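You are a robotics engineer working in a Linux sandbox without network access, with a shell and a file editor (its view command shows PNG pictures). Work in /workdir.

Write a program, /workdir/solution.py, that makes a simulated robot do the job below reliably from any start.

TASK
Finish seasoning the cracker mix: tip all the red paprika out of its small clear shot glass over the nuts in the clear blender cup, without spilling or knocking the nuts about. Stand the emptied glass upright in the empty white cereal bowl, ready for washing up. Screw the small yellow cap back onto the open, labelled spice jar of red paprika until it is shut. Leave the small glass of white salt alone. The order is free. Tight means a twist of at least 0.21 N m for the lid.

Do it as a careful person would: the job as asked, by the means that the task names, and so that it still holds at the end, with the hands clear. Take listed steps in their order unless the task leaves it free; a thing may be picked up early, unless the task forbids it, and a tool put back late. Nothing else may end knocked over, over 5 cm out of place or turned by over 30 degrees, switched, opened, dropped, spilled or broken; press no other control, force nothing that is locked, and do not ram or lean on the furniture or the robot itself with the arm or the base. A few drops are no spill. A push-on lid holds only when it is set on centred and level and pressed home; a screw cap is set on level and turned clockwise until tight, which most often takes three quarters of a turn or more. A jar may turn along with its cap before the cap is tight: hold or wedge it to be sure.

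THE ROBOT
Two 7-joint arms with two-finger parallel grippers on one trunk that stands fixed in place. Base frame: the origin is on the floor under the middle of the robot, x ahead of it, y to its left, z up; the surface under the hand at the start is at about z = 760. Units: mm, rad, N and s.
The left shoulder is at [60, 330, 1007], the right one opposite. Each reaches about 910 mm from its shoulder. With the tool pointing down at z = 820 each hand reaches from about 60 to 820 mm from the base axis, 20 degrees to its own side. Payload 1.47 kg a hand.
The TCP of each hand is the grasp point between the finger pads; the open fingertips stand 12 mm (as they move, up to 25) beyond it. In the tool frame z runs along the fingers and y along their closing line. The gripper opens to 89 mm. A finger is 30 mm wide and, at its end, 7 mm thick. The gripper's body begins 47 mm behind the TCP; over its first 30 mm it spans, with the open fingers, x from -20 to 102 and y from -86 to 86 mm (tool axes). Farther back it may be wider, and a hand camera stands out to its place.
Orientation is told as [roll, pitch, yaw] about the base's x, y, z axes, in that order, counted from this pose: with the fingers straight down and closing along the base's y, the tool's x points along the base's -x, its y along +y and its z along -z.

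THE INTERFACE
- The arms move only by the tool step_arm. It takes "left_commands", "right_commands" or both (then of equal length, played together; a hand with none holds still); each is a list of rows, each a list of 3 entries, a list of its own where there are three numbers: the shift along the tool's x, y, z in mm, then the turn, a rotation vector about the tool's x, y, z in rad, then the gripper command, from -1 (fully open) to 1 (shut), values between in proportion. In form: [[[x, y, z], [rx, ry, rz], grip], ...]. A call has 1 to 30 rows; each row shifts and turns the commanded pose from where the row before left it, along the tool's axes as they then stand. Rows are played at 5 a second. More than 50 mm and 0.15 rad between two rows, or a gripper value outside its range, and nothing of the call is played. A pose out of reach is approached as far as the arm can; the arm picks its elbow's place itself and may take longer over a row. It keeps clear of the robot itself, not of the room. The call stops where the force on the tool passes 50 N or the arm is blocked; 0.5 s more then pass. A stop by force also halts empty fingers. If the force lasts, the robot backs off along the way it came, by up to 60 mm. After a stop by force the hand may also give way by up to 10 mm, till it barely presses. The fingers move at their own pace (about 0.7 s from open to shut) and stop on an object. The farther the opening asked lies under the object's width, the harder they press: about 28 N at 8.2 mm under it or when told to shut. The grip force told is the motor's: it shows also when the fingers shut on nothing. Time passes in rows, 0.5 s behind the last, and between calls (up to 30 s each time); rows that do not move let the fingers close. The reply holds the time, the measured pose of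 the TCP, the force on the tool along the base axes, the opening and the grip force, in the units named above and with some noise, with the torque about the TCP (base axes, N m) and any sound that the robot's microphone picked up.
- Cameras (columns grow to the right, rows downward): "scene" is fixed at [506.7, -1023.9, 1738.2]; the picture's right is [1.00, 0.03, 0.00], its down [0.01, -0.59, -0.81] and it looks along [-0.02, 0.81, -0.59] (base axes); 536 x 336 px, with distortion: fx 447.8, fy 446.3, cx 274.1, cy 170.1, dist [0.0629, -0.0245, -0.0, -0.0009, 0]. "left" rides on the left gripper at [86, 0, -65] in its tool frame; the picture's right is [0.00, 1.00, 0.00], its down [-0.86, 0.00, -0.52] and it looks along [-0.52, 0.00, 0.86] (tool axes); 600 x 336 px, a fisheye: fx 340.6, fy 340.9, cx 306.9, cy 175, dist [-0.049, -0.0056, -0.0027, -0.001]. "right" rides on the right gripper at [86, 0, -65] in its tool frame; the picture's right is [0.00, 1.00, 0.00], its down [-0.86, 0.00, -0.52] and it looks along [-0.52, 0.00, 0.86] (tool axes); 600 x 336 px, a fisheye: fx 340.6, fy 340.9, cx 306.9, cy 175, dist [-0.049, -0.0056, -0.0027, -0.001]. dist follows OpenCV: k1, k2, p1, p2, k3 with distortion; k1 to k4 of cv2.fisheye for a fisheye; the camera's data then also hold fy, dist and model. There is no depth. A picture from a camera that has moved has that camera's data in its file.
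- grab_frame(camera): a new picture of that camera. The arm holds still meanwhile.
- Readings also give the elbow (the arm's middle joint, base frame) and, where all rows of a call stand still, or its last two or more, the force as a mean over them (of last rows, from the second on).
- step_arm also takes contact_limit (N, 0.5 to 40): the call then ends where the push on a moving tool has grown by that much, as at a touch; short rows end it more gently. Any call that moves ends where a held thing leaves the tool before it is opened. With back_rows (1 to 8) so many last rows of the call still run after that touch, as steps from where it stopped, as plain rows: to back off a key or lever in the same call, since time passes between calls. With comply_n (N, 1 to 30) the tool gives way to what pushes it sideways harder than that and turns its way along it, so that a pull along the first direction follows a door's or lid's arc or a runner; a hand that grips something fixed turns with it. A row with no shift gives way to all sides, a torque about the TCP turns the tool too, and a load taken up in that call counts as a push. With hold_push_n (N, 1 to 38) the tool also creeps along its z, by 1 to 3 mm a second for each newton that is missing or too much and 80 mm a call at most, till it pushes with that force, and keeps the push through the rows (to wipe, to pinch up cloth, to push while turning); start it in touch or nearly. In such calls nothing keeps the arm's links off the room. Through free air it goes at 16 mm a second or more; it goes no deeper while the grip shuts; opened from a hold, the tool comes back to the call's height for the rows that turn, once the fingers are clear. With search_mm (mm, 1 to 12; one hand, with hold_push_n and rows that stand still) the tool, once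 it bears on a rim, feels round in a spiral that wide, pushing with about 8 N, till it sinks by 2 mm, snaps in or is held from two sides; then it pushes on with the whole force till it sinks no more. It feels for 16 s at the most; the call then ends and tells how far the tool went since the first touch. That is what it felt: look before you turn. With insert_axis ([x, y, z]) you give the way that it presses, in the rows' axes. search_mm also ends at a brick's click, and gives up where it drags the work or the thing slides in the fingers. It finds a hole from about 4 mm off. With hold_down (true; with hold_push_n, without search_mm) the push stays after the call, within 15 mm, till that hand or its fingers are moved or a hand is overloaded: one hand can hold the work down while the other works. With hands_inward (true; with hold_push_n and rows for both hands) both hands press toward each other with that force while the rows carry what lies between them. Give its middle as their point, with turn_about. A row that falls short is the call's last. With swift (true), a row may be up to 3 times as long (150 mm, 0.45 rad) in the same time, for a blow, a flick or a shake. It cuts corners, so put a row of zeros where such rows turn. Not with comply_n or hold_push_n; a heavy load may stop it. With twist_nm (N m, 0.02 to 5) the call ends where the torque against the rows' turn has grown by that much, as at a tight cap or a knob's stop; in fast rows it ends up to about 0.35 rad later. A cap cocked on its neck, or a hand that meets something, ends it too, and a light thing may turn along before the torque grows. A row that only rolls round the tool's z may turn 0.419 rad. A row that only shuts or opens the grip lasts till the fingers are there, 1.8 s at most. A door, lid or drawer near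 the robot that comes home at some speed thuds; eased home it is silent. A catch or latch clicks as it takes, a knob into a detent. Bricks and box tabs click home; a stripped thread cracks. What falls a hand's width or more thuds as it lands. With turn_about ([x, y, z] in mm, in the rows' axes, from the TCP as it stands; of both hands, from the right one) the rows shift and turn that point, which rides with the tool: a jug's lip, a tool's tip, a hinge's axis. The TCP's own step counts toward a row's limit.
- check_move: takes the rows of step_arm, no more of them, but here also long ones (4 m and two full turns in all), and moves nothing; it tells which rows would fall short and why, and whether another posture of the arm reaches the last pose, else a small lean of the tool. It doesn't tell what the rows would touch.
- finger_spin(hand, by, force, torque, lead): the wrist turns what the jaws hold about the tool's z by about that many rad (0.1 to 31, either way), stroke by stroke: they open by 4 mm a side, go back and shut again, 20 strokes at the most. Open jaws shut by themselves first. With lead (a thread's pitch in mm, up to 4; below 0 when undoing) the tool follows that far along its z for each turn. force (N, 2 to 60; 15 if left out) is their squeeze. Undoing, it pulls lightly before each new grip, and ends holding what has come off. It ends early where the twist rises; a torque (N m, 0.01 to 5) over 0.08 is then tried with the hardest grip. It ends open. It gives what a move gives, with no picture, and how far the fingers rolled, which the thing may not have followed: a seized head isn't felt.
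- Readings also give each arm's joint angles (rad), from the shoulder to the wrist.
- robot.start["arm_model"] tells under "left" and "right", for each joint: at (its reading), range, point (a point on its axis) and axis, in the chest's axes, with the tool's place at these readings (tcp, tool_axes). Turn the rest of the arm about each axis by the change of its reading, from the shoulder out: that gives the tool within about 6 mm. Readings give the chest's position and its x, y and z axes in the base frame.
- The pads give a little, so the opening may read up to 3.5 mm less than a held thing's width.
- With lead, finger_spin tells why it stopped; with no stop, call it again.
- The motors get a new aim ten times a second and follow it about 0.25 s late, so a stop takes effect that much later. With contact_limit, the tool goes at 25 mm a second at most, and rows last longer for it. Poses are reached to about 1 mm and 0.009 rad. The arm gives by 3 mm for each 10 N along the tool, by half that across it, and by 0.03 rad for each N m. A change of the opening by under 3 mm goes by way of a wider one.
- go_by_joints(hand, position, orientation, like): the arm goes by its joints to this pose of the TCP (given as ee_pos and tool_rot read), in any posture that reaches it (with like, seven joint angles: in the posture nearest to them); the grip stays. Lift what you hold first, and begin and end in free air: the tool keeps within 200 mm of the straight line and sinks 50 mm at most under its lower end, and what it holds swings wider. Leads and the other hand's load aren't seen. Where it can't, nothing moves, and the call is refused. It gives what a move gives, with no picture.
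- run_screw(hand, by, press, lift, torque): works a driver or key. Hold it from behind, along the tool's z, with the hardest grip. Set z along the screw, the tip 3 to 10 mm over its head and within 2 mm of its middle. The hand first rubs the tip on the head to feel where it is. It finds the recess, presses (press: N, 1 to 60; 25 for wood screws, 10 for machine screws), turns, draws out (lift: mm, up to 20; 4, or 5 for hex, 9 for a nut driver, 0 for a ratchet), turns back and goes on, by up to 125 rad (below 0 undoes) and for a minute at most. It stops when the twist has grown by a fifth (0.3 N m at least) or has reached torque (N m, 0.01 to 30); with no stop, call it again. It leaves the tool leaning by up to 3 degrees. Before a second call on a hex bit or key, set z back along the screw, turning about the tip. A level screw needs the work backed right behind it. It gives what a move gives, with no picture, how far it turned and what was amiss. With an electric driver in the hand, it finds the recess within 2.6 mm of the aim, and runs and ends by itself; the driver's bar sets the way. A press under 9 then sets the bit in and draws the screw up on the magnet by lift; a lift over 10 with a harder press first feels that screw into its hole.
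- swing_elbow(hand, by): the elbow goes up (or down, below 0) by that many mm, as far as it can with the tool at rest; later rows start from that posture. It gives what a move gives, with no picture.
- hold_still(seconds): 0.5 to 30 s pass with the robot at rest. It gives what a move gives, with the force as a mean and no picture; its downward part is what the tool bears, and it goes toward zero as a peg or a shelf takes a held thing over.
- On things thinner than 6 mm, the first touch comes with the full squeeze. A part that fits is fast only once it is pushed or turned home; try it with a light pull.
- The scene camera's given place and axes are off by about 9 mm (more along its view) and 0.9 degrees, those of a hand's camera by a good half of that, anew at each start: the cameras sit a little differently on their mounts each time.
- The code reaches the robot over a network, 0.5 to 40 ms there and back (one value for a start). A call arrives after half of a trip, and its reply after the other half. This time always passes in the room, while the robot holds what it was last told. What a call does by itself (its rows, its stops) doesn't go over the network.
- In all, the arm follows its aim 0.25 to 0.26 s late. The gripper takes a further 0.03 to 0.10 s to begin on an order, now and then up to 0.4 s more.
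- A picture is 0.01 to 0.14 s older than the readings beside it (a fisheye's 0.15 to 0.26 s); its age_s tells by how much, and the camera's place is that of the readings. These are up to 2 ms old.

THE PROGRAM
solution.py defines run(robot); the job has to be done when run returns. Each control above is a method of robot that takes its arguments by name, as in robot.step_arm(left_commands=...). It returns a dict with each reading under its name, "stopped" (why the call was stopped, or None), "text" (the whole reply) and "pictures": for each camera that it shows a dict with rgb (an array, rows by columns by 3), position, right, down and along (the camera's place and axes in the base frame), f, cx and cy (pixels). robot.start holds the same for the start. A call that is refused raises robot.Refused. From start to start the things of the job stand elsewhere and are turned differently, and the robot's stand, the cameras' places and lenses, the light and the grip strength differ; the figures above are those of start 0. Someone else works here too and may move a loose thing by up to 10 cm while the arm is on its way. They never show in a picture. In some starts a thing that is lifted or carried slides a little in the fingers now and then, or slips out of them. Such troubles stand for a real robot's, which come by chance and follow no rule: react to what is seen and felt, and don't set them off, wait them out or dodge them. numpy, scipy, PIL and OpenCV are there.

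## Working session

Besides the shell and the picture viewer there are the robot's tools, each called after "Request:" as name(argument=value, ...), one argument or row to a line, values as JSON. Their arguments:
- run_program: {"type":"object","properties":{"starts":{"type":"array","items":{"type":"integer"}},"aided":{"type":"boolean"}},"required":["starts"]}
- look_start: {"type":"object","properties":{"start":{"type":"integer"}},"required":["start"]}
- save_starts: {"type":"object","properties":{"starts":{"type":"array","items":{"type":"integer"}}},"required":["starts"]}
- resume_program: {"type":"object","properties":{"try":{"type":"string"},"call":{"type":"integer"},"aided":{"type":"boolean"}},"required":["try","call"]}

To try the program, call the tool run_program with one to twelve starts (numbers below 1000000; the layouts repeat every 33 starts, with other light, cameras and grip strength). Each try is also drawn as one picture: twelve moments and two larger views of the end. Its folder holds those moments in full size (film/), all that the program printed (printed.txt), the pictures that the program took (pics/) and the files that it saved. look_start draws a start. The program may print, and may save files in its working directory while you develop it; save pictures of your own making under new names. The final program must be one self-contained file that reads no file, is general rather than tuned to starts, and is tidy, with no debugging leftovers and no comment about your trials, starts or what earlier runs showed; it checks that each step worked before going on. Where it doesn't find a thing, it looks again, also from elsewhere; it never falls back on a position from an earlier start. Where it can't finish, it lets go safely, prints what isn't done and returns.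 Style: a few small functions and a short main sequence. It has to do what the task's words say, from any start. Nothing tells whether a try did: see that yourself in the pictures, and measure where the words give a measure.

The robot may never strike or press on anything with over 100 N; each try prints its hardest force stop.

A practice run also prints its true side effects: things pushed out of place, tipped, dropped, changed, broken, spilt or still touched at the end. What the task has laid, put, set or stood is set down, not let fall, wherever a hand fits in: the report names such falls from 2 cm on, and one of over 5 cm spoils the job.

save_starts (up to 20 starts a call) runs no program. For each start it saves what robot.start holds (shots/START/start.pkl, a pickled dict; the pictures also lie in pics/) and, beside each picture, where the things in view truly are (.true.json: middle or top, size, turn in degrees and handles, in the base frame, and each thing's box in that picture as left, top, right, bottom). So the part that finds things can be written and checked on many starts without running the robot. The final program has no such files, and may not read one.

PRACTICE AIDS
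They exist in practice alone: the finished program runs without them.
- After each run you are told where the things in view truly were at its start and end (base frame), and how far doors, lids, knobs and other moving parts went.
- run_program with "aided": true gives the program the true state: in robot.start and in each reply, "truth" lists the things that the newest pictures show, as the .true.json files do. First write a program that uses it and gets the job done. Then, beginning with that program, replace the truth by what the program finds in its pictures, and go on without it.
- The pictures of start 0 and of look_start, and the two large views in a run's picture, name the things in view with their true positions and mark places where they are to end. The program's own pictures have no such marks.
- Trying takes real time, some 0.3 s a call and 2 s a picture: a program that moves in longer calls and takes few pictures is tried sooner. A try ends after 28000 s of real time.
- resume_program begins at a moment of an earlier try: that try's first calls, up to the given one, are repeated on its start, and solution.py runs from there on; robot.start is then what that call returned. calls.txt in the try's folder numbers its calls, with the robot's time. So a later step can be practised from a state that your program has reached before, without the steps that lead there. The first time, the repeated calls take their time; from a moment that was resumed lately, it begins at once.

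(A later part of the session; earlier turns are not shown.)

View /workdir/runs/022_start197/film.png

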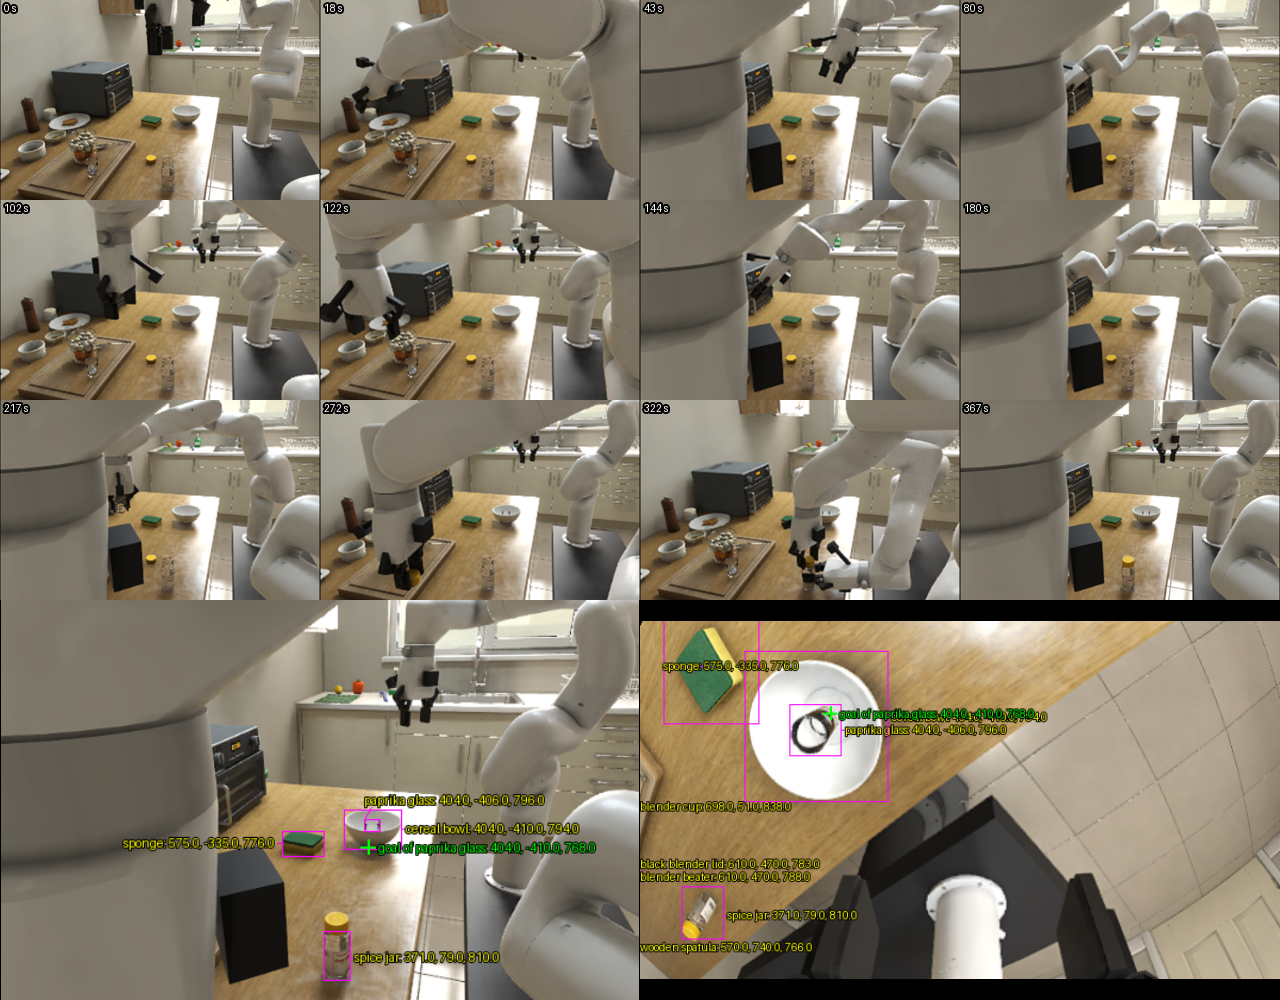

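```bash
cd /workdir && ls && ls src tools && cat tools/mk.sh && wc -l src/*.py && cat src/a_head.py src/b_cam.py
```

```text
exp
pics
runs
shots
solution.py
src
src_old
start0
tools
view
src:
a_head.py
b_cam.py
c_arm.py
d_see.py
dev_log.py
e_survey.py
f_glass.py
g_cap.py
h_main.py

tools:
base.py
cam.py
ed.py
inhand.py
kin.py
lg.py
mk.sh
mock.py
mont.py
plan0.py
plans.py
pourplan.py
pourplan2.py
pourplan3.py
rep.py
summ.py
t1.py
t2.py
t3.py
t4.py
t5.py
t6.py
t7.py
t8.py
t9.py
v1.py
v10.py
v11.py
v12.py
v13.py
v14.py
v15.py
v2.py
v3.py
v4.py
v5.py
v6.py
v7.py
v8.py
v9.py
vis.py
#!/bin/bash
cd /workdir; cat src/a_head.py src/b_cam.py src/d_see.py src/c_arm.py src/e_survey.py src/f_glass.py src/g_cap.py src/h_main.py src/dev_log.py "$@" > solution.py
  118 src/a_head.py
   31 src/b_cam.py
  173 src/c_arm.py
  181 src/d_see.py
   80 src/dev_log.py
   27 src/e_survey.py
  122 src/f_glass.py
  162 src/g_cap.py
   44 src/h_main.py
  938 total
"""Tip the paprika over the nuts, stand its glass in the bowl and screw the cap onto the spice jar."""
import contextlib
import functools
import itertools

import cv2
import numpy as np
from scipy.optimize import least_squares
from scipy.signal import fftconvolve
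from scipy.spatial.transform import Rotation

# Lengths are in mm. The place of a thing is the middle of its top, in the base frame.
COUNTER = 760.0
BOARD = COUNTER + 28
CLEAR_Z = 990.0  # a hand at this height passes over everything in the work area
RADIUS = {"cup": 53, "paprika": 20.5, "salt": 20.5, "jar": 21.5, "cap": 19.5, "bowl": 75}
HEIGHT = {"cup": 100, "paprika": 56, "salt": 56, "jar": 100, "cap": 18, "bowl": 68}
BOWL_DEPTH = 60
GLASS_RINGS = [(20.2, 0), (15, -42)]
RINGS = {"cup": [(47, 1)], "paprika": GLASS_RINGS, "salt": GLASS_RINGS, "cap": [(18.5, -1)], "bowl": [(73.7, -1)],
         "jar": [(15.5, -1), (18, -6), (20.5, -27), (20.5, -42)]}  # radius and height over the top of the circles that show
LIKENESS = {"cap": 0.35, "bowl": 0.32, "cup": 0.25, "salt": 0.26, "paprika": 0.23, "jar": 0.17}  # least that counts; plainest first
HELD_RINGS = {"paprika": [(20.2, 0), (14.2, -42), (15.7, -53)], "cap": [(18.4, -0.5), (19, -17.5)]}
STIFFNESS = {"paprika": (0.02, 0.02, 0.1), "cap": (0.02, 0.003, 0.4)}  # how unlikely a slide is: along x, along z, by turning
TIGHT = 0.21  # N m
MAST = np.array([-115.0, 0.0, 0.0])  # the pole on the robot's trunk
UP = np.array([0.0, 0.0, 1.0])
FINGERS_DOWN = np.diag([-1.0, 1.0, -1.0])
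POUR, STAND, SHUT = "tip the paprika over the nuts", "stand the glass in the bowl", "screw the cap tight"


class Trouble(Exception):
    """A step did not work."""


class NoWay(Trouble):
    """The robot refused a move, and nothing has moved."""


# ---------------------------------------------------------------- geometry

def heading(azimuth):
    return np.array([np.cos(azimuth), np.sin(azimuth), 0.0])


def wrap(angle):
    return (angle + np.pi) % (2 * np.pi) - np.pi


def level(pos, z):
    return np.r_[pos[:2], z]


def apart(a, b):
    return np.hypot(*(a - b)[:2])


def tool(azimuth, lean=0.0):
    """Tool axes with the camera on the side of azimuth and the fingers leaning out that way (below 0: away from it)."""
    return Rotation.from_euler("ZY", [azimuth, -lean]).as_matrix() @ np.diag([1.0, -1.0, -1.0])


@functools.cache
def hand_points(opening):
    """Points on the fingers, links, body and camera of a hand, in tool axes."""
    half = opening / 2
    boxes = [(-23, 23, -50, 50, -55, -47), (-59, -35, -19, 19, -121, -77), (77, 111, -14, 14, -95, -61), (37, 85, -6, 6, -120, -88)]
    for x, y, back, front in ((29, 53, -80, -60), (35, 53, -120, -85), (38, 48, -150, -120), (42, 50, -260, -150)):
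        boxes += [(-x, x, 10 - y, y - 10, back, front), (10 - x, x - 10, -y, y, back, front)]
    for s in (1, -1):
        boxes += [(-16, 16, s * half, s * (half + 7), 10, 22), (-16, 16, s * half, s * (half + 14), -28, 10)]
        boxes += [(-8, 8, s * (half + y), s * (half + y), z - 8, z) for y, z in ((24, -29), (36, -38), (48, -47))]
    grids = [[np.linspace(a, b, 2 + int(abs(b - a) / 12)) for a, b in np.reshape(box, (3, 2))] for box in boxes]
    return np.array([point for grid in grids for point in itertools.product(*grid)])


def clearance(points, things, ignore):
    """The least distance of the points from the things, each taken as an upright cylinder."""
    least = np.inf
    for name in things.keys() - set(ignore):
        offset = points - things[name]
        beside, above = np.hypot(offset[:, 0], offset[:, 1]) - RADIUS[name], offset[:, 2]
        gap = np.where((beside > 0) & (above > 0), np.hypot(beside, above), np.maximum(beside, above))
        least = min(least, gap.min())
    return least


def forward(model, angles):
    """TCP, tool axes, joint places and joint axes in the chest's frame, for a stack of postures."""
    rot, shift = np.tile(np.eye(3), (len(angles), 1, 1)), np.zeros((len(angles), 3))
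    places, axes = [], []
    for point, axis, turn in zip(model["point"], np.array(model["axis"]), (angles - model["at"]).T):
        places.append(rot @ point + shift)
        axes.append(rot @ axis)
        rot = rot @ Rotation.from_rotvec(turn[:, None] * axis).as_matrix()
        shift = places[-1] - rot @ point
    return rot @ model["tcp"] + shift, rot @ np.transpose(model["tool_axes"]), np.stack(places, 1), np.stack(axes, 1)


def easy_posture(model, pos, rot):
    """The least strained posture for a pose in the chest's frame: its strain, joint angles and joint places."""
    low, high = np.transpose(model["range"])
    angles = np.random.default_rng(0).uniform([-1.5, -0.5, -1, 0.5, -2.5, 0, -2.5], [1.5, 1, 1, 2.5, 2.5, 2, 2.5], (200, 7))
    for _ in range(40):
        tcp, axes, places, hinges = forward(model, angles)
        error = np.c_[pos - tcp, 200 * Rotation.from_matrix(rot @ axes.transpose(0, 2, 1)).as_rotvec()]
        slope = np.concatenate([np.cross(hinges, tcp[:, None] - places), 200 * hinges], 2)
        step = (slope @ np.linalg.solve(slope.transpose(0, 2, 1) @ slope + 100 * np.eye(6), error[..., None]))[..., 0]
        step /= np.maximum(1, np.abs(step).max(1, keepdims=True) / 0.3)
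        angles = np.clip(angles + step, low + 0.05, high - 0.05)
    near_limits = np.maximum(0, 0.5 - np.minimum(angles - low, high - angles)).sum(1)
    low_wrist = np.maximum(0, -140 - places[:, 4, 2])
    strain = 4 * near_limits + low_wrist / 20 + angles[:, 2] ** 2 + 0.1 * np.abs(angles[:, 4]) - places[:, 3, 2] / 300
    strain[np.linalg.norm(error, axis=1) > 1] = np.inf
    best = strain.argmin()
    return strain[best], angles[best], places[best]


# ---------------------------------------------------------------- cameras

def remount(picture, mount):
    """The picture with its camera shifted (mm) and turned (mrad) on the mount."""
    axes = np.stack([picture["right"], picture["down"], picture["along"]], 1)
    right, down, along = (axes @ Rotation.from_rotvec(mount[3:] / 1000).as_matrix()).T
    return dict(picture, position=picture["position"] + axes @ mount[:3], right=right, down=down, along=along)


def bend(picture, angle):
    return np.polyval([*picture["dist"][::-1], 1], angle ** 2)


def project(picture, points):
    offset = points - picture["position"]
    x, y, z = offset @ picture["right"], offset @ picture["down"], offset @ picture["along"]
    radius = np.hypot(x, y) + 1e-9
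    angle = np.arctan2(radius, z)
    scale = angle * bend(picture, np.minimum(angle, 1.2)) / radius
    return np.stack([picture["cx"] + picture["f"] * x * scale, picture["cy"] + picture["fy"] * y * scale], -1)


def rays(picture, pixels):
    x, y = (pixels[:, 0] - picture["cx"]) / picture["f"], (pixels[:, 1] - picture["cy"]) / picture["fy"]
    angle = radius = np.hypot(x, y) + 1e-9
    for _ in range(6):
        angle = radius / bend(picture, angle)
    local = np.c_[x * np.sin(angle) / radius, y * np.sin(angle) / radius, np.cos(angle)]
    return local @ np.stack([picture["right"], picture["down"], picture["along"]])
```

```bash
cd /workdir && cat src/d_see.py
```

```text
def blank_out(picture, points):
    """The picture with the outline of the points marked as hidden."""
    outline = cv2.convexHull(project(picture, points).astype(np.int32))
    return dict(picture, free=cv2.fillConvexPoly(picture["free"].copy(), outline, 0))


def without_hand(picture, pos, rot, opening, loaded):
    """The picture with the fingers, and what they hold, marked as hidden."""
    picture = dict(picture, free=np.full(picture["rgb"].shape[:2], 255, np.uint8))
    points = hand_points(int(opening))
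    points = points[points[:, 2] > -46]
    for part in [np.r_[points, [[25, 0, 25]]]] if loaded else [points[points[:, 1] > 0], points[points[:, 1] < 0]]:
        picture = blank_out(picture, pos + part @ rot.T)
    return dict(picture, free=cv2.erode(picture["free"], np.ones((5, 5), np.uint8), borderValue=0))


def plane(low, high, z, step):
    """A level grid of points."""
    x, y = np.meshgrid(np.arange(low[0], high[0], step), np.arange(low[1], high[1], step), indexing="ij")
    return np.stack([x, y, np.full_like(x, z)], -1)


def sample(picture, points):
    """The picture's colours at a grid of points in space, and which of them are in sight."""
    pixels = project(picture, points).astype(np.float32)
    return (cv2.remap(picture["rgb"].astype(np.float32), pixels, None, cv2.INTER_LINEAR),
            cv2.remap(picture["free"], pixels, None, cv2.INTER_NEAREST) > 0)


def wood_grain(picture):
    """Marks in the counter's grain: their places, their descriptors and their pixels."""
    grid = plane(picture["position"] - 420, picture["position"] + 420, COUNTER, 0.8)
    colours, seen = sample(picture, grid)
    grey = np.log(colours.mean(-1) + 20)
    grey = np.clip(128 + 500 * (grey - cv2.GaussianBlur(grey, (0, 0), 12)), 0, 255).astype(np.uint8)
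    finder = cv2.SIFT_create(3000, contrastThreshold=0.02, enable_precise_upscale=True)
    marks, descriptors = finder.detectAndCompute(grey, cv2.erode(seen.astype(np.uint8), np.ones((15, 15), np.uint8)))
    places = grid[0, 0] + 0.8 * np.array([[*mark.pt[::-1], 0] for mark in marks])
    return places, descriptors, project(picture, places)


def calibrate(pictures):
    """The camera's shift and turn on its mount that make the pictures agree on the counter's grain."""
    marks, pairs = [wood_grain(picture) for picture in pictures], []
    for i, j in itertools.combinations(range(len(pictures)), 2):
        matches = np.array([(a.queryIdx, a.trainIdx) for a, b in cv2.BFMatcher().knnMatch(marks[i][1], marks[j][1], 2)
                            if a.distance < 0.8 * b.distance and apart(marks[i][0][a.queryIdx], marks[j][0][a.trainIdx]) < 40])
        if len(matches):
            pairs.append((i, j, marks[i][2][matches[:, 0]], marks[j][2][matches[:, 1]]))

    def on_counter(picture, pixels):
        ways = rays(picture, pixels)
        return picture["position"][:2] + ways[:, :2] * (COUNTER - picture["position"][2]) / ways[:, 2:]

    def misfit(mount, tolerance):
        moved = [remount(picture, mount) for picture in pictures]
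        gaps = np.concatenate([on_counter(moved[i], a) - on_counter(moved[j], b) for i, j, a, b in pairs]) / tolerance
        squares = (gaps ** 2).sum(1, keepdims=True) + 1e-9
        return np.r_[(gaps * np.sqrt(np.log1p(squares) / squares)).ravel(), mount / [4, 4, 4, 10, 10, 10]]

    mount = np.zeros(6)
    for tolerance in (5, 2, 0.7):
        mount = least_squares(misfit, mount, args=(tolerance,)).x
    return mount


def edges(colours, blur):
    """Edges as complex numbers of doubled angle, so that light to dark and dark to light count alike."""
    shades = cv2.GaussianBlur(np.log(colours.astype(np.float32) + 25), (0, 0), blur)
    slope = cv2.Sobel(shades, -1, 0, 1, scale=1 / 8) + 1j * cv2.Sobel(shades, -1, 1, 0, scale=1 / 8)
    return (slope ** 2).mean(-1) / ((np.abs(slope) ** 2).mean(-1) + 0.035 ** 2)


def offsets(grid, reach):
    """The steps of the grid up to reach, as complex numbers."""
    step = grid[1, 0, 0] - grid[0, 0, 0]
    span = step * np.arange(-int(reach / step), int(reach / step) + 1)
    return span[:, None] + 1j * span + 1e-9


def ring_map(pictures, grid, radius):
    """How well the pictures together show a level circle round each point of the grid."""
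    offset = offsets(grid, radius + 4)
    band = np.exp(-0.5 * ((np.abs(offset) - radius) / 1.2) ** 2)
    found, views = 0, 0
    for picture in pictures:
        colours, seen = sample(picture, grid)
        found, views = found + seen * edges(colours, 0.8), views + seen
    along = fftconvolve(found, band * (offset.conj() / np.abs(offset)) ** 2, "same").real
    return along / (fftconvolve(views, band, "same") + 0.3 * len(pictures) ** 0.5 * band.sum())


def tint_map(pictures, grid, radius):
    """The shares of red, green and blue round each point of the grid, and the brightness."""
    disc = 1.0 * (np.abs(offsets(grid, radius)) < radius)
    total, views = 0, 0
    for picture in pictures:
        colours, seen = sample(picture, grid)
        total, views = total + seen[..., None] * colours, views + seen
    mean = (cv2.filter2D(total, -1, disc) + 1) / (cv2.filter2D(views.astype(np.float32), -1, disc)[..., None] + 1)
    return *np.moveaxis(mean / mean.sum(-1, keepdims=True), -1, 0), mean.mean(-1)


def likeness(pictures, name, grid):
    """How much it looks as if the top of the thing were at each point of the grid."""
    score = np.mean([ring_map(pictures, grid + height * UP, radius) for radius, height in RINGS[name]], 0)
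    if name == "cap":
        red, green, blue, _ = tint_map(pictures, grid, 14)
        return score * np.clip((green - blue - 0.1) / 0.1, 0, 1)
    if name == "cup":
        return score * np.clip(tint_map(pictures, grid - 15 * UP, 25)[3] / 70, 0, 1)
    if name in ("paprika", "salt"):
        red, green, blue, _ = tint_map(pictures, grid - 40 * UP, 8)
        white = np.clip((0.16 - red + blue) / 0.06, 0, 1)
        return score * (white if name == "salt" else 1 - white)
    return score


def find_all(pictures):
    """The places of the things in the work area. Each one that is found is blanked out, as it hides what is behind it."""
    things = {}
    for name, least in LIKENESS.items():
        supports = (COUNTER,) if name in ("jar", "bowl") else (COUNTER, BOARD)
        grids = np.array([plane((170, -620), (960, 500), support + HEIGHT[name], 1.5) for support in supports])
        score = np.array([likeness(pictures, name, grid) for grid in grids]) * (np.abs(grids[..., 0] - 565) < 365)
        for other, place in things.items():
            score *= np.linalg.norm((grids - place)[..., :2], axis=-1) > RADIUS[name] + RADIUS[other] - 6
        SCORES[name] = round(float(score.max()), 2)
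        if score.max() > least:
            things[name] = grids.reshape(-1, 3)[score.argmax()]
            body = things[name] + [(RADIUS[name] + 4) * heading(turn) - drop * UP
                                   for turn in np.arange(0, 6.3, 0.4) for drop in (0, HEIGHT[name])]
            pictures = [blank_out(picture, body) for picture in pictures]
    return things
SCORES = {}


def locate(pictures, name, near, reach):
    """The best place for a thing within reach of near, and its likeness there."""
    margin = reach + RADIUS[name] + 6
    grid = plane(near - margin, near + margin, near[2], 0.5 if margin < 80 else 1.0)
    score = likeness(pictures, name, grid) * (np.linalg.norm(grid - near, axis=-1) < reach)
    return grid.reshape(-1, 3)[score.argmax()], score.max()


def glass_axes(lean):
    """For a thing that is upright when the tool has this lean: its up and its outward direction in tool axes."""
    return np.array([[np.sin(lean), 0 * lean, -np.cos(lean)], [np.cos(lean), 0 * lean, np.sin(lean)]])


def fit_held(picture, pos, rot, name, top, lean):
    """Where a held thing has slid to between the fingers: its top in tool axes, and the lean that stands it upright."""
    field = edges(picture["rgb"], 1.2).astype(np.complex64)[..., None].view(np.float32)
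    turns = np.linspace(0, 2 * np.pi, 60, endpoint=False)[:, None]
    start = best = np.array([top[0], top[2], lean])
    for span in ([12, 14, 0.4], [2, 3, 0.06]):
        poses = best + span * np.array(list(itertools.product(np.linspace(-1, 1, 25), repeat=3)))
        up, out = glass_axes(poses[:, 2]).transpose(0, 2, 1)[:, :, None]
        score = -np.linalg.norm((poses - start) * STIFFNESS[name], axis=1)
        for radius, height in HELD_RINGS[name]:
            ring = (np.insert(poses[:, None, :2], 1, 0, 2) + height * up
                    + radius * (np.cos(turns) * out + np.sin(turns) * [0, 1, 0]))
            pixels = project(picture, pos + ring @ rot.T).astype(np.float32)
            across = (np.roll(pixels, 1, 1) - np.roll(pixels, -1, 1)) @ [1, 1j]
            found = cv2.remap(field, pixels, None, cv2.INTER_LINEAR) @ [1, 1j]
            score += (found * (across / np.abs(across)) ** 2).real.mean(1) / len(HELD_RINGS[name])
        best = poses[score.argmax()]
    return np.array([best[0], 0, best[1]]), best[2]


def red_share(picture, pos, rot, top, lean):
    """The share of the held glass's inside that is clearly redder than the wood around."""
    def redness(colours):
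        return np.log((colours[..., 0] + 10.0) / (colours[..., 1] + 10.0))

    across = plane((-21, -21), (21, 21), 0, 0.25)
    mouth = top + across[..., :1] * glass_axes(lean)[1] + across[..., 1:2] * [0, 1, 0]
    inside = redness(sample(picture, pos + mouth @ rot.T)[0])[np.linalg.norm(across, axis=-1) < 21]
    return np.mean(inside > np.median(redness(picture["rgb"])[picture["free"] > 0]) + 0.17)
```

```bash
cd /workdir && cat src/c_arm.py src/e_survey.py
```

```text
# ---------------------------------------------------------------- the arms

class Arm:
    """One arm with its gripper and camera. Both arms share the newest readings."""

    def __init__(self, robot, name, readings):
        self.robot, self.name, self.readings = robot, name, readings
        self.side = 1 if name == "left" else -1
        self.model = robot.start["arm_model"][name]
        self.chest = np.array(robot.start["chest position"])
        self.shoulder = self.chest + self.model["point"][0]
        self.command = -1.0
        self.mount = None
        self.load = self.source = self.top = self.lean = None

    def read(self, key):
        return np.array(self.readings[f"{self.name}_{key}"], float)

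    @property
    def pos(self):
        return self.read("ee_pos")

    @property
    def rot(self):
        return Rotation.from_euler("xyz", self.read("tool_rot")).as_matrix() @ FINGERS_DOWN

    def bearing(self, pos):
        return np.arctan2(*(pos - self.shoulder)[1::-1])

    def posture(self, pos, rot):
        return easy_posture(self.model, pos - self.chest, rot)[1]

    def wrist(self, pos, rot):
        """Where the wrist joint is when the arm stretches out to a pose."""
        behind = pos - 247 * rot[:, 2]
        across = rot[:, :2] @ rot[:, :2].T @ (behind - self.shoulder)
        return behind - 76 * across / np.linalg.norm(across)

    def slack(self, pos, rot):
        """How much farther the arm could stretch at a pose."""
        return 649 - np.linalg.norm(self.wrist(pos, rot) - self.shoulder)

    def room(self, poses, opening, things, floor, ignore=()):
        """The least distance of hand and wrist from the things at these poses; none if the hand dips under floor."""
        hand = np.concatenate([pos + hand_points(opening) @ rot.T for pos, rot in poses])
        if hand[:, 2].min() < floor:
            return -np.inf
        wrists = np.array([self.wrist(*pose) for pose in poses])
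        return min(clearance(hand, things, ignore), clearance(wrists, things, ignore) - 55)

    def call(self, control, **arguments):
        try:
            self.readings.update(getattr(self.robot, control)(**arguments))
        except self.robot.Refused as refusal:
            raise NoWay(f"{control} was refused: {refusal}") from None
        return self.readings["stopped"]

    def rows(self, poses, step, turn):
        pos, rot, rows = self.pos, self.rot, []
        for goal, axes in poses:
            spin = Rotation.from_matrix(rot.T @ axes).as_rotvec()
            count = int(max(np.linalg.norm(goal - pos) / step, np.linalg.norm(spin) / turn)) + 1
            for _ in range(count):
                rows.append([(rot.T @ (goal - pos) / count).tolist(), (spin / count).tolist(), self.command])
                rot = rot @ Rotation.from_rotvec(spin / count).as_matrix()
            pos = goal
        return rows

    def play(self, rows, **options):
        """Play rows; tell why they were stopped, if they were."""
        for first in range(0, len(rows), 30):
            if self.call("step_arm", **{f"{self.name}_commands": rows[first:first + 30]}, **options):
                break
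        return self.readings["stopped"]

    def can_follow(self, poses):
        rows = self.rows(poses, 400, 1.0)
        return "every row is in reach" in self.robot.check_move(**{f"{self.name}_commands": rows})["text"]

    def move(self, *poses, step=35, turn=0.14, within=6, **options):
        """Go through the poses in straight lines and make sure of arriving."""
        goal, axes = poses[-1]
        for way in (poses, poses[-1:], poses[-1:]):
            if self.play(self.rows(way, step, turn), **options):
                raise Trouble(f"the {self.name} arm was stopped: {self.readings['stopped']}")
            miss = max(np.linalg.norm(goal - self.pos), 100 * Rotation.from_matrix(self.rot.T @ axes).magnitude())
            if miss < within or miss > 20:
                break
        if miss > within + 2.5:
            raise Trouble(f"the {self.name} arm fell {miss:.0f} mm short")

    def near_body(self, pos):
        """The point at travelling height on the way from the shoulder to pos where the arm can swing freely."""
        out = self.shoulder + min(apart(pos, self.shoulder), 600) * heading(self.bearing(pos))
        return level(out, max(pos[2], CLEAR_Z))

    def swing(self, pos, rot, like):
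        if self.call("go_by_joints", hand=self.name, position=pos.tolist(), like=like.tolist(),
                     orientation=Rotation.from_matrix(rot @ FINGERS_DOWN).as_euler("xyz").tolist()):
            raise Trouble(f"the {self.name} arm was stopped: {self.readings['stopped']}")

    def travel(self, pos, rot, like=None):
        """Rise, and swing by the joints to a pose at travelling height; if no way is found, by a point ahead of the shoulder."""
        if np.linalg.norm(self.near_body(self.pos) - self.pos) > 25:
            self.move((level(self.pos, max(self.pos[2], CLEAR_Z)), self.rot), (self.near_body(self.pos), self.rot), within=55)
        try:
            self.swing(pos, rot, self.posture(pos, rot) if like is None else like)
        except NoWay:
            if like is not None:
                raise
            ahead = self.shoulder + [400, 0, 60], tool(0)
            self.swing(*ahead, self.posture(*ahead))
            self.swing(pos, rot, self.posture(pos, rot))

    def approach(self, pos, azimuth, lean=0.0):
        """Come to a pose from above, by way of an untwisted posture with the fingers down."""
        self.travel(self.near_body(pos), tool(azimuth))
        self.move((level(pos, max(pos[2], CLEAR_Z - 30)), tool(azimuth, lean)), (pos, tool(azimuth, lean)))

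    def park(self):
        home = np.array([320.0, 540 * self.side, 1080])
        if np.linalg.norm(home - self.pos) > 20:
            self.travel(home, tool(self.bearing(home)))

    def open(self, width):
        self.command = 1 - 2 * width / 89
        self.play([[[0, 0, 0], [0, 0, 0], self.command]])

    def holds(self, name):
        return self.command == 1 and abs(self.read("grip_width") - (2 * RADIUS[name] - 1)) < 4

    def grip(self, name):
        self.open(0)
        if not self.holds(name):
            raise Trouble(f"the fingers missed the {name}")

    def take(self, name, place, lean, z):
        """Grip a thing and lift it."""
        self.grip(name)
        self.load, self.source, self.top, self.lean = name, (self.pos, self.rot), self.rot.T @ (place - self.pos), lean
        self.move((level(self.pos, z), self.rot), step=15)
        self.check_load()

    def check_load(self):
        """Make sure that the hand still has its load and see how that sits in the fingers; give the picture."""
        picture = self.look()
        if not self.holds(self.load):
            raise Trouble(f"the {self.load} slipped out of the fingers")
        self.top, self.lean = fit_held(picture, self.pos, self.rot, self.load, self.top, self.lean)
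        return picture

    def has_paprika(self):
        return red_share(self.check_load(), self.pos, self.rot, self.top, self.lean) > 0.001

    def touch_down(self, z, limit):
        if not self.play(self.rows([(level(self.pos, z), self.rot)], 1.5, 0.1), contact_limit=limit) or not self.holds(self.load):
            raise Trouble(f"the {self.load} did not come to rest in the hand")

    def set_down(self, pos, rot):
        """Lower the load toward a pose until it stands, and let go."""
        self.move((pos + 28 * UP, rot), step=20, within=1)
        self.touch_down(pos[2] - 15, 3)
        note("set down", (self.pos - pos).round(1))
        self.open(57)
        self.load = None

    def look(self):
        self.call("hold_still", seconds=0.5)
        picture = self.robot.grab_frame(camera=self.name)["pictures"][self.name]
        picture = picture if self.mount is None else remount(picture, self.mount)
        return without_hand(picture, self.pos, self.rot, self.read("grip_width"), self.command == 1)


def survey(arms, attempt):
    """Look at the whole work area with both hands, from other places at each attempt, and find the things."""
    views = ((480, 115, 1080, -np.pi, 0), (420, -20, 1100, -np.pi / 2, 0), (330, 120, 1100, -0.7, 0.4), (360, 290, 1080, 0.3, 0.35),
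             (720, 65, 1040, -0.2, 0.7), (610, 195, 1040, np.pi / 2, 0))
    shift, pictures = min(attempt, 1) * 35 * heading(2.4 * attempt), []
    arms[1].park()
    for arm in arms:
        taken = []
        for x, y, z, azimuth, lean in views:
            arm.travel(shift + [x, 55 + arm.side * y, z], tool(arm.side * azimuth, lean))
            taken.append(arm.look())
        arm.park()
        if arm.mount is None:
            arm.mount = calibrate(taken)
            taken = [remount(picture, arm.mount) for picture in taken]
        pictures += taken
    return find_all(pictures)


def sight(arm, name, near, allowed=12):
    """The place of a thing in a new picture, if it is no farther than allowed from where it was."""
    place, score = locate([arm.look()], name, near, allowed + 30)
    if score < LIKENESS[name] or apart(place, near) > allowed:
        raise Trouble(f"the {name} is not where it should be")
    return place
```

```bash
cd /workdir && cat src/f_glass.py
```

```text
# ---------------------------------------------------------------- the paprika glass

def gripping_poses(glass, azimuth, lean, over, short):
    """The hand where its camera looks into the glass, straight over the grip, and at the grip on the rim."""
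    pos, rot = glass + over * UP - short * heading(azimuth), tool(azimuth, np.radians(lean))
    return [(pos + 55 * UP - 37 * heading(azimuth), rot), (pos + 50 * UP, rot), (pos, rot)]


def plan_glass_grip(arms, things):
    """The arm and the grip that reach the glass with the most room."""
    options = []
    grips = ((45, -6, 2), (50, -2, 5), (55, 2, 7), (60, 4, 7))  # lean in degrees, TCP over the rim, TCP short of the axis
    for arm, azimuth, grip in itertools.product(arms, np.radians(np.arange(-90, 91, 3)), grips):
        poses = gripping_poses(things["paprika"], azimuth, *grip)
        slack = arm.slack(*poses[2])
        if slack > -1 and (room := arm.room(poses, 54, things, BOARD + 1, ignore=["paprika"])) > -5:
            score = min(slack, room, 22) - 0.8 * abs(grip[0] - 55) - 3 * abs(azimuth - arm.bearing(poses[2][0]))
            options.append((score, arm, (azimuth, *grip)))
    if not options:
        raise Trouble("no hand can get at the paprika glass")
    return max(options, key=lambda option: option[0])[1:]


def pick_glass(arms, things):
    """Grip the glass by its rim and lift it; tell the arm."""
    arm, grip = plan_glass_grip(arms, things)
    azimuth, lean = grip[0], np.radians(grip[1])
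    note("grip", arm.name, np.degrees(azimuth).round(), grip[1:])
    arm.open(54)
    arm.approach(gripping_poses(things["paprika"], *grip)[0][0] + 90 * UP - 30 * heading(azimuth), azimuth, lean)
    things["paprika"] = sight(arm, "paprika", things["paprika"])
    arm.move(gripping_poses(things["paprika"], *grip)[0], step=25, within=1.5)
    things["paprika"] = sight(arm, "paprika", things["paprika"], allowed=5)
    arm.move(*gripping_poses(things["paprika"], *grip)[1:], step=10, within=1, contact_limit=8)
    arm.take("paprika", things["paprika"], lean, CLEAR_Z - 20)
    return arm


def tipping_poses(arm, cup, azimuth, last, back):
    """The hand's poses that tip the glass toward the wrist, between the fingers, with its lip low over the cup."""
    lip, hand, poses = arm.top + 19 * glass_axes(arm.lean)[1], hand_points(40), []
    floor = np.where(hand[:, 2] > -30, cup[2] + 7, BOARD + 21)  # for the fingers, and for the rest of the hand
    for angle, over, beyond in ((75, 55, -70), (85, 28, -25), (95, 15, 0), (105, 14, 10 - back / 3), (120, 14, 10 - back / 2),
                                (132, 16, 10 - back * 0.8), (last, 16, 10 - back)):
        rot = tool(azimuth + np.pi, arm.lean - np.radians(angle))
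        pos = cup + over * UP + beyond * heading(azimuth) - rot @ lip
        poses.append((level(pos, max(pos[2], (floor - hand @ rot[2]).max())), rot))
    return poses


def plan_pour(arm, things):
    """The way to the cup and the steepest tipping over it that the arm has room for."""
    cup, bearing = things["cup"], arm.bearing(things["cup"])
    stage = arm.near_body(cup - 110 * heading(bearing))
    azimuths = bearing + arm.side * np.radians([35, -35, 20, -20, 50, -50, 0])
    for last, back, azimuth in itertools.product((150, 143, 137), (0, 9, 18, 27), azimuths):
        tipping = tipping_poses(arm, cup, azimuth, last, back)
        coming = [(stage, tool(bearing)), (stage, tool(azimuth + np.pi))]
        if arm.room(tipping, 40, things, BOARD, ignore=["paprika"]) > 5 and arm.can_follow(coming + tipping):
            note("pour az", last, back, np.degrees(azimuth - bearing).round())
            return coming, tipping
    raise Trouble("the glass cannot be tipped over the cup")


def pour(arm, things):
    """Tip the glass over the middle of the cup, again if it turned in the fingers or some stays in it; tell if it is empty."""
    for _ in range(3):
        bearing = arm.bearing(things["cup"])
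        arm.move((level(things["cup"] - 110 * heading(bearing), CLEAR_Z), tool(bearing, np.radians(33))), step=25, turn=0.1)
        things["cup"] = sight(arm, "cup", things["cup"], allowed=110)
        arm.check_load()
        coming, tipping = plan_pour(arm, things)
        arm.move(*coming, step=25)
        arm.move(tipping[0], step=20, turn=0.06, within=2)
        sight(arm, "cup", things["cup"], allowed=7)
        arm.move(tipping[1], step=20, turn=0.06, within=2)
        arm.move(*tipping[2:], step=6, turn=0.025)
        arm.call("hold_still", seconds=1.5)
        arm.look()
        arm.move(*tipping[-2::-1], *coming[::-1], step=25, turn=0.1)
        if not arm.has_paprika() and tipping[-1][1][2] @ glass_axes(arm.lean)[0] < np.cos(np.radians(135)):
            return True
    return not arm.has_paprika()


def standing_pose(arm, bowl, azimuth):
    """The pose that puts the held glass's foot in the middle of the bowl, as upright as the bowl's rim lets it be."""
    rot = tool(azimuth, min(arm.lean, np.radians(56)))
    foot = arm.top - HEIGHT["paprika"] * glass_axes(arm.lean)[0]
    return bowl - BOWL_DEPTH * UP - rot @ foot, rot


def plan_standing(arm, things):
    """The heading for setting the glass into the bowl, and a pose that looks into the bowl."""
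    options = []
    for azimuth in np.radians(np.arange(-120, 121, 15)):
        pos, rot = standing_pose(arm, things["bowl"], azimuth)
        view = level(pos - 110 * heading(azimuth), CLEAR_Z), tool(azimuth, np.radians(33))
        folded = min(apart(arm.wrist(*pose), arm.shoulder) for pose in (view, (pos, rot))) - 200
        room = min(arm.room([(pos, rot)], 57, things, BOARD, ignore=["bowl", "paprika"]), arm.slack(pos, rot), folded, 40)
        options.append((room - 5 * abs(azimuth - arm.bearing(pos)), azimuth, [view, (pos + 90 * UP, rot), (pos, rot)]))
    for _, azimuth, way in sorted(options, key=lambda option: -option[0])[:6]:
        if arm.can_follow(way):
            return azimuth, way[0]
    raise Trouble("the hand cannot get into the bowl")


def stand_in_bowl(arm, things):
    arm.move(plan_standing(arm, things)[1])
    things["bowl"] = sight(arm, "bowl", things["bowl"], allowed=110)
    azimuth, view = plan_standing(arm, things)
    pos, rot = standing_pose(arm, things["bowl"], azimuth)
    arm.move((pos + 90 * UP, rot), step=25)
    things["bowl"] = sight(arm, "bowl", things["bowl"])
    arm.check_load()
    arm.set_down(*standing_pose(arm, things["bowl"], azimuth))
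    arm.move((arm.pos + 60 * UP, arm.rot), (view[0] + 40 * heading(azimuth), view[1]), step=20)
    things["paprika"], score = locate([arm.look()], "salt", things["bowl"] + (HEIGHT["paprika"] - BOWL_DEPTH) * UP, 25)
    if score < 0.3:
        raise Trouble("the glass does not stand upright in the bowl")
```

```bash
cd /workdir && cat src/g_cap.py src/h_main.py src/dev_log.py
```

```text
# ---------------------------------------------------------------- the cap and the jar

def holding_poses(jar, azimuth):
    """The holding hand over, before and round the jar, nearly level and low enough to leave room for the other."""
    return [(jar + over * UP - short * heading(azimuth), tool(azimuth, np.radians(lean)))
            for over, short, lean in ((110, 60, 55), (10, 37, 80), (-46, 12, 80))]


def stroke(capper, jar, azimuth):
    """First and last heading of a clockwise stroke that keeps clear of the holding hand and of the wrist's limit."""
    limit = wrap(capper.bearing(jar) + np.pi - azimuth)
    if limit > 0:
        return azimuth + min(0.5, limit - 0.3), azimuth - 0.5
    return azimuth + 0.5, azimuth + max(-0.5, limit + 0.3)


def plan_jar_hold(arms, things):
    """The ways to hold the jar, best first: the holding arm, the capping arm, and the holder's heading and posture."""
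    jar, options = things["jar"], []
    for (holder, capper), slant in itertools.product((arms, arms[::-1]), np.radians(np.arange(0, 111, 10))):
        azimuth = -holder.side * slant
        pos, rot = holding_poses(jar, azimuth)[2]
        first, last = stroke(capper, jar, azimuth)
        if capper.slack(level(jar, CLEAR_Z), tool(0)) < 10 or first - last < 0.4:
            continue
        strain, angles, places = easy_posture(holder.model, pos - holder.chest, rot)
        forearm = holder.chest + np.linspace(places[3], places[4], 6)
        room = min(clearance(pos + hand_points(65) @ rot.T, things, ["jar", "cap"]), clearance(forearm, things, []) - 55,
                   *(min(apart(point, MAST) - 110, apart(point, capper.shoulder) - 160) for point in forearm))
        if room > 8 and np.isfinite(strain):
            options.append((strain + max(0, 1 - room / 40) - (first - last), holder, capper, azimuth, angles))
    return [option[1:] for option in sorted(options, key=lambda option: option[0])]


def pick_cap(arm, things):
    bearing, over = arm.bearing(things["cap"]), 8 * UP

    def room(azimuth):
        pose = things["cap"] + over, tool(azimuth)
        return min(arm.room([pose], 62, things, COUNTER, ignore=["cap"]), 30) - 3 * abs(azimuth - bearing)

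    rot = tool(max(bearing + np.radians(np.arange(-120, 121, 10)), key=room))
    arm.open(62)
    arm.travel(level(things["cap"], CLEAR_Z), rot)
    things["cap"] = sight(arm, "cap", things["cap"])
    arm.move((things["cap"] + 60 * UP, rot), within=1.5)
    things["cap"] = sight(arm, "cap", things["cap"], allowed=5)
    arm.move((things["cap"] + over, rot), step=15, within=1, contact_limit=8)
    arm.take("cap", things["cap"], 0.0, 930)


def hold_jar(arm, holds, things):
    """Close the hand round the jar in the first of the holds that the arm gets to; tell its heading."""
    arm.open(65)
    for azimuth, posture in holds:
        poses = holding_poses(things["jar"], azimuth)
        with contextlib.suppress(Trouble):
            arm.travel(*poses[0], like=posture)
            if arm.can_follow(poses[1:]):
                break
        note("  no hold at", np.degrees(azimuth).round())
    else:
        raise Trouble("the holding hand cannot get at the jar")
    note("holder", arm.name, np.degrees(azimuth).round(), posture.round(1))
    things["jar"] = sight(arm, "jar", things["jar"])
    arm.move(holding_poses(things["jar"], azimuth)[1], step=25, within=1.5)
    sight(arm, "jar", things["jar"], allowed=6)
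    arm.move(holding_poses(things["jar"], azimuth)[2], step=15, within=1, contact_limit=8)
    arm.grip("jar")
    return azimuth


def cap_height(arm, jar):
    """How far the held cap's top is over the jar's mouth."""
    return (arm.pos + arm.rot @ arm.top - jar)[2]


def seat_cap(arm, jar, azimuth):
    """Set the cap level onto the neck, feeling round for it if it lands on the rim; tell where the neck is."""
    arm.move((level(jar, CLEAR_Z), tool(azimuth)), step=25, within=1.5)
    jar = (jar + sight(arm, "jar", jar, allowed=5)) / 2
    arm.move((jar + 60 * UP, tool(azimuth)), step=25)
    arm.check_load()
    rot = tool(azimuth, arm.lean if abs(arm.lean) > 0.09 else 0)
    arm.move((jar + 27 * UP - rot @ arm.top, rot), step=15, within=0.7)
    arm.touch_down(arm.pos[2] - 30, 4)
    note("touch", arm.pos - jar, cap_height(arm, jar))
    if cap_height(arm, jar) > 11:
        arm.play([[[0, 0, 0], [0, 0, 0], 1]] * 5, hold_push_n=8, search_mm=4)
        note("search", arm.pos - jar, cap_height(arm, jar), arm.readings["stopped"])
    if cap_height(arm, jar) > 11:
        raise Trouble("the cap does not go over the neck")
    return (jar + level(arm.pos + arm.rot @ arm.top, jar[2])) / 2


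def regrip(arm, jar, azimuth):
    arm.open(50)
    arm.move((jar + 12 * UP, tool(azimuth)), within=1.5)
    arm.grip("cap")


def turn_cap(arm, jar, start, end, angle, **options):
    """Turn the cap in strokes from one heading to another until it stops or has gone by angle; tell how far it went."""
    count, turned = int(abs(start - end) / 0.1) + 1, 0
    while turned < angle:
        regrip(arm, jar, start)
        stopped = arm.play([[[0, 0, 0], [0, 0, (start - end) / count], 1]] * count, **options)
        turned += Rotation.from_matrix(tool(start).T @ arm.rot).magnitude()
        if stopped:
            break
    return turned


def twist(capper, holder):
    """The clockwise torque on the cap, as the mean of what the two hands feel."""
    capper.call("hold_still", seconds=0.5)
    return (capper.read("torque")[2] - holder.read("torque")[2]) / 2


def tighten(capper, holder):
    """Turn on in small steps until the twist is well over what counts as tight; tell the twist."""
    rest, felt = np.mean([twist(capper, holder) for _ in range(3)]), [0]
    while len(felt) < 14 and np.mean(felt[-2:]) < TIGHT + 0.09:
        capper.play([[[0, 0, 0], [0, 0, 0.04], 1]])
        felt.append(twist(capper, holder) - rest)
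    note("tighten", round(rest, 2), np.round(felt, 2), capper.read("torque"), holder.read("torque"))
    return np.mean(felt[-2:])


def screw_cap(capper, holder, azimuth, jar):
    first, last = stroke(capper, jar, azimuth)
    jar = seat_cap(capper, jar, first)
    capper.load = None
    turned = turn_cap(capper, jar, first, last, 12, hold_push_n=5, twist_nm=0.18)
    regrip(capper, jar, first)
    capper.top, capper.lean = fit_held(capper.look(), capper.pos, capper.rot, "cap", np.array([0, 0, 8.0]), 0.0)
    note("turned", np.degrees(turned).round(), cap_height(capper, jar), capper.lean)
    if turned < 2 or cap_height(capper, jar) > 9 or tighten(capper, holder) < TIGHT + 0.03:
        turn_cap(capper, jar, last, first, turned + 1)
        capper.load = "cap"
        raise Trouble("the cap did not take the thread")
    capper.open(60)


def close_jar(arms, things, to_do):
    options = plan_jar_hold(arms, things)
    if not options:
        raise Trouble("the hands cannot get at the jar together")
    holder, capper = options[0][:2]
    pick_cap(capper, things)
    waiting = np.array([470, np.clip(things["jar"][1] + 250 * capper.side, -300, 520), CLEAR_Z])
    aside = waiting, tool(capper.bearing(waiting))
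    capper.move(aside, step=25)
    azimuth = hold_jar(holder, [option[2:] for option in options if option[0] is holder], things)
    screw_cap(capper, holder, azimuth, things["jar"])
    to_do.remove(SHUT)
    capper.move((level(capper.pos, CLEAR_Z), capper.rot), aside, step=25)
    holder.open(65)
    holder.move(*holding_poses(things["jar"], azimuth)[1::-1], step=20)
    sight(holder, "cap", things["jar"] + 4 * UP)


# ---------------------------------------------------------------- the job

def let_go(arms):
    """Put back what the hands carry, open them and draw them out of the way, the upper hand first."""
    for arm in sorted(arms, key=lambda arm: -arm.pos[2]):
        with contextlib.suppress(Trouble):
            if arm.load and arm.holds(arm.load):
                pos, rot = arm.source
                over = level(arm.pos, max(arm.pos[2], CLEAR_Z - 20))
                arm.move((over, arm.rot), (over, rot), (level(pos, CLEAR_Z - 20), rot), step=25, within=15)
                arm.set_down(pos, rot)
            elif arm.command == 1:
                arm.open(60)
            arm.load = None
            arm.park()


def season(arms, things, to_do):
    arm = pick_glass(arms, things)
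    if POUR in to_do and pour(arm, things):
        to_do.remove(POUR)
    stand_in_bowl(arm, things)
    to_do.remove(STAND)


def run(robot):
    readings = dict(robot.start)
    arms = [Arm(robot, name, readings) for name in ("left", "right")]
    to_do, things, surveys = [POUR, STAND, SHUT], None, itertools.count()
    for job, goal, needed in ((season, STAND, {"paprika", "salt", "cup", "bowl"}), (close_jar, SHUT, {"cap", "jar"})):
        for _ in range(4):
            if goal not in to_do:
                break
            try:
                things = things or survey(arms, next(surveys))
                if missing := needed - things.keys():
                    raise Trouble(f"not found: {', '.join(sorted(missing))}")
                job(arms, things, to_do)
            except Trouble as trouble:
                print(f"Trouble: {trouble}")
                dev_trouble(arms)
                things = None
            let_go(arms)
    print(f"Not done: {', '.join(to_do)}" if to_do else "Done")


# ---- development wrapper
import pickle, sys, time, traceback
np.set_printoptions(suppress=True,linewidth=200,precision=2)
LOG=[]; TRUTH={}; NOW=[0]; GUIDE=False
NAMES={'paprika glass':'paprika','blender cup':'cup','spice jar':'jar','lid':'cap','cereal bowl':'bowl','salt glass':'salt'}
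def note(*a): print(f'[{NOW[0]:.0f}]',*a)
def note_truth(r):
    NOW[0]=r.get('time_s') or NOW[0]
    for t in r.get('truth',[]):
        if t['name'] in NAMES and 'centre' in t: TRUTH[NAMES[t['name']]]=dict(t,time=NOW[0])
        if t['name']=='bowl': TRUTH['bowl']=dict(t,centre=[t['top'][0],t['top'][1],794],tilt=0,time=NOW[0])
def true_top(n): return np.array(TRUTH[n]['centre'],float)+HEIGHT[n]/2*UP if n in TRUTH else np.full(3,np.nan)
def stack(f,n=5):
    tag=[]
    while f and len(tag)<n:
        if not f.f_code.co_name.startswith('dev_'): tag.append(f.f_code.co_name)
        f=f.f_back
    return tag
_call=Arm.call
def dev_call(self,control,**k):
    r=_call(self,control,**k); note_truth(self.readings); self.readings.pop('truth',None); return r
Arm.call=dev_call
_look=Arm.look
def dev_look(self):
    got=[]; robot=self.robot
    class Tap:
        Refused=robot.Refused
        def __getattr__(s,n): return getattr(robot,n)
        def grab_frame(s,**k): got.append(robot.grab_frame(**k)); return got[0]
    self.robot=Tap()
    try: p=_look(self)
    finally: self.robot=robot
    note_truth(got[0]); raw=got[0]['pictures'][self.name]
    LOG.append(dict(tag=stack(sys._getframe(1)),hand=self.name,pic=dict(raw,rgb=cv2.imencode('.png',raw['rgb'])[1]),mount=self.mount,pos=self.pos,rot=self.rot,width=float(self.read('grip_width')),loaded=self.command==1,load=self.load,top=self.top,lean=self.lean,truth={k:dict(v) for k,v in TRUTH.items()},time=NOW[0]))
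    return p
Arm.look=dev_look
_locate=locate
def dev_locate(pictures,name,near,reach):
    place,score=_locate(pictures,name,near,reach); tag=stack(sys._getframe(1))
    LOG[-1].update(name=name,near=near,reach=reach,place=place,score=score)
    n='paprika' if name=='salt' else name
    note(f'#{len(LOG)-1} locate',name,tag[:2],f'score {score:.2f} shift {apart(place,near):.1f} err',(place-true_top(n))[:2])
    if GUIDE and (apart(place,true_top(n))>3 or score<0.15) and apart(near,true_top(n))<reach+2: note('   GUIDED'); return level(true_top(n),near[2]),1
    return place,score
locate=dev_locate
_find_all=find_all
def dev_find_all(pictures):
    th=_find_all(pictures)
    note('missing',{n:s for n,s in SCORES.items() if n not in th}) if len(th)<6 else 0
    note('found',{n:(SCORES[n],(p-true_top(n)).round(1).tolist() if TRUTH else p.tolist()) for n,p in th.items()})
    for n in TRUTH if GUIDE else []:
        if n not in th or np.linalg.norm(th[n]-true_top(n))>6: note('   GUIDED',n); th[n]=true_top(n)
    return th
find_all=dev_find_all
_fit=fit_held
def dev_fit(picture,pos,rot,name,top,lean):
    t,l=_fit(picture,pos,rot,name,top,lean); o=''
    if name in TRUTH: o=f"true {rot.T@(np.array(TRUTH[name]['centre'])-pos)} tilt {TRUTH[name]['tilt']} tool {np.degrees(np.arccos(min(1,-rot[2,2]))):.0f}"
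    note(f'#{len(LOG)-1} held',name,'centre',t-HEIGHT[name]/2*glass_axes(l)[0],f'lean {np.degrees(l):.0f}',o); return t,l
fit_held=dev_fit
_red_share=red_share
def dev_red(*a):
    r=_red_share(*a); note(f'red {r:.4f}'); return r
red_share=dev_red
def dev_trouble(arms):
    e=sys.exc_info()[1]; rd=arms[0].readings
    note('at',[f.name+':'+str(f.lineno) for f in traceback.extract_tb(e.__traceback__) if not f.name.startswith('dev_')][1:],[l[:250] for l in rd['text'].split('\n') if not l.startswith(('left_','right_','chest','time_s','truth'))][:6])
    note([(a.pos,a.read('grip_width'),a.read('joint angles')) for a in arms],{k:(v['centre'],v['tilt']) for k,v in TRUTH.items()})
_run=run
def run(robot):
    note_truth(robot.start)
    import io
    out=io.StringIO()
    try:
        with contextlib.redirect_stdout(out): _run(robot)
    finally:
        pickle.dump(LOG,open('log.pkl','wb')); open('full.txt','w').write(out.getvalue())
        print('\n'.join(l[:260] for l in out.getvalue().split('\n') if any(k in l for k in ('Trouble','one','] at','missing'))))
```

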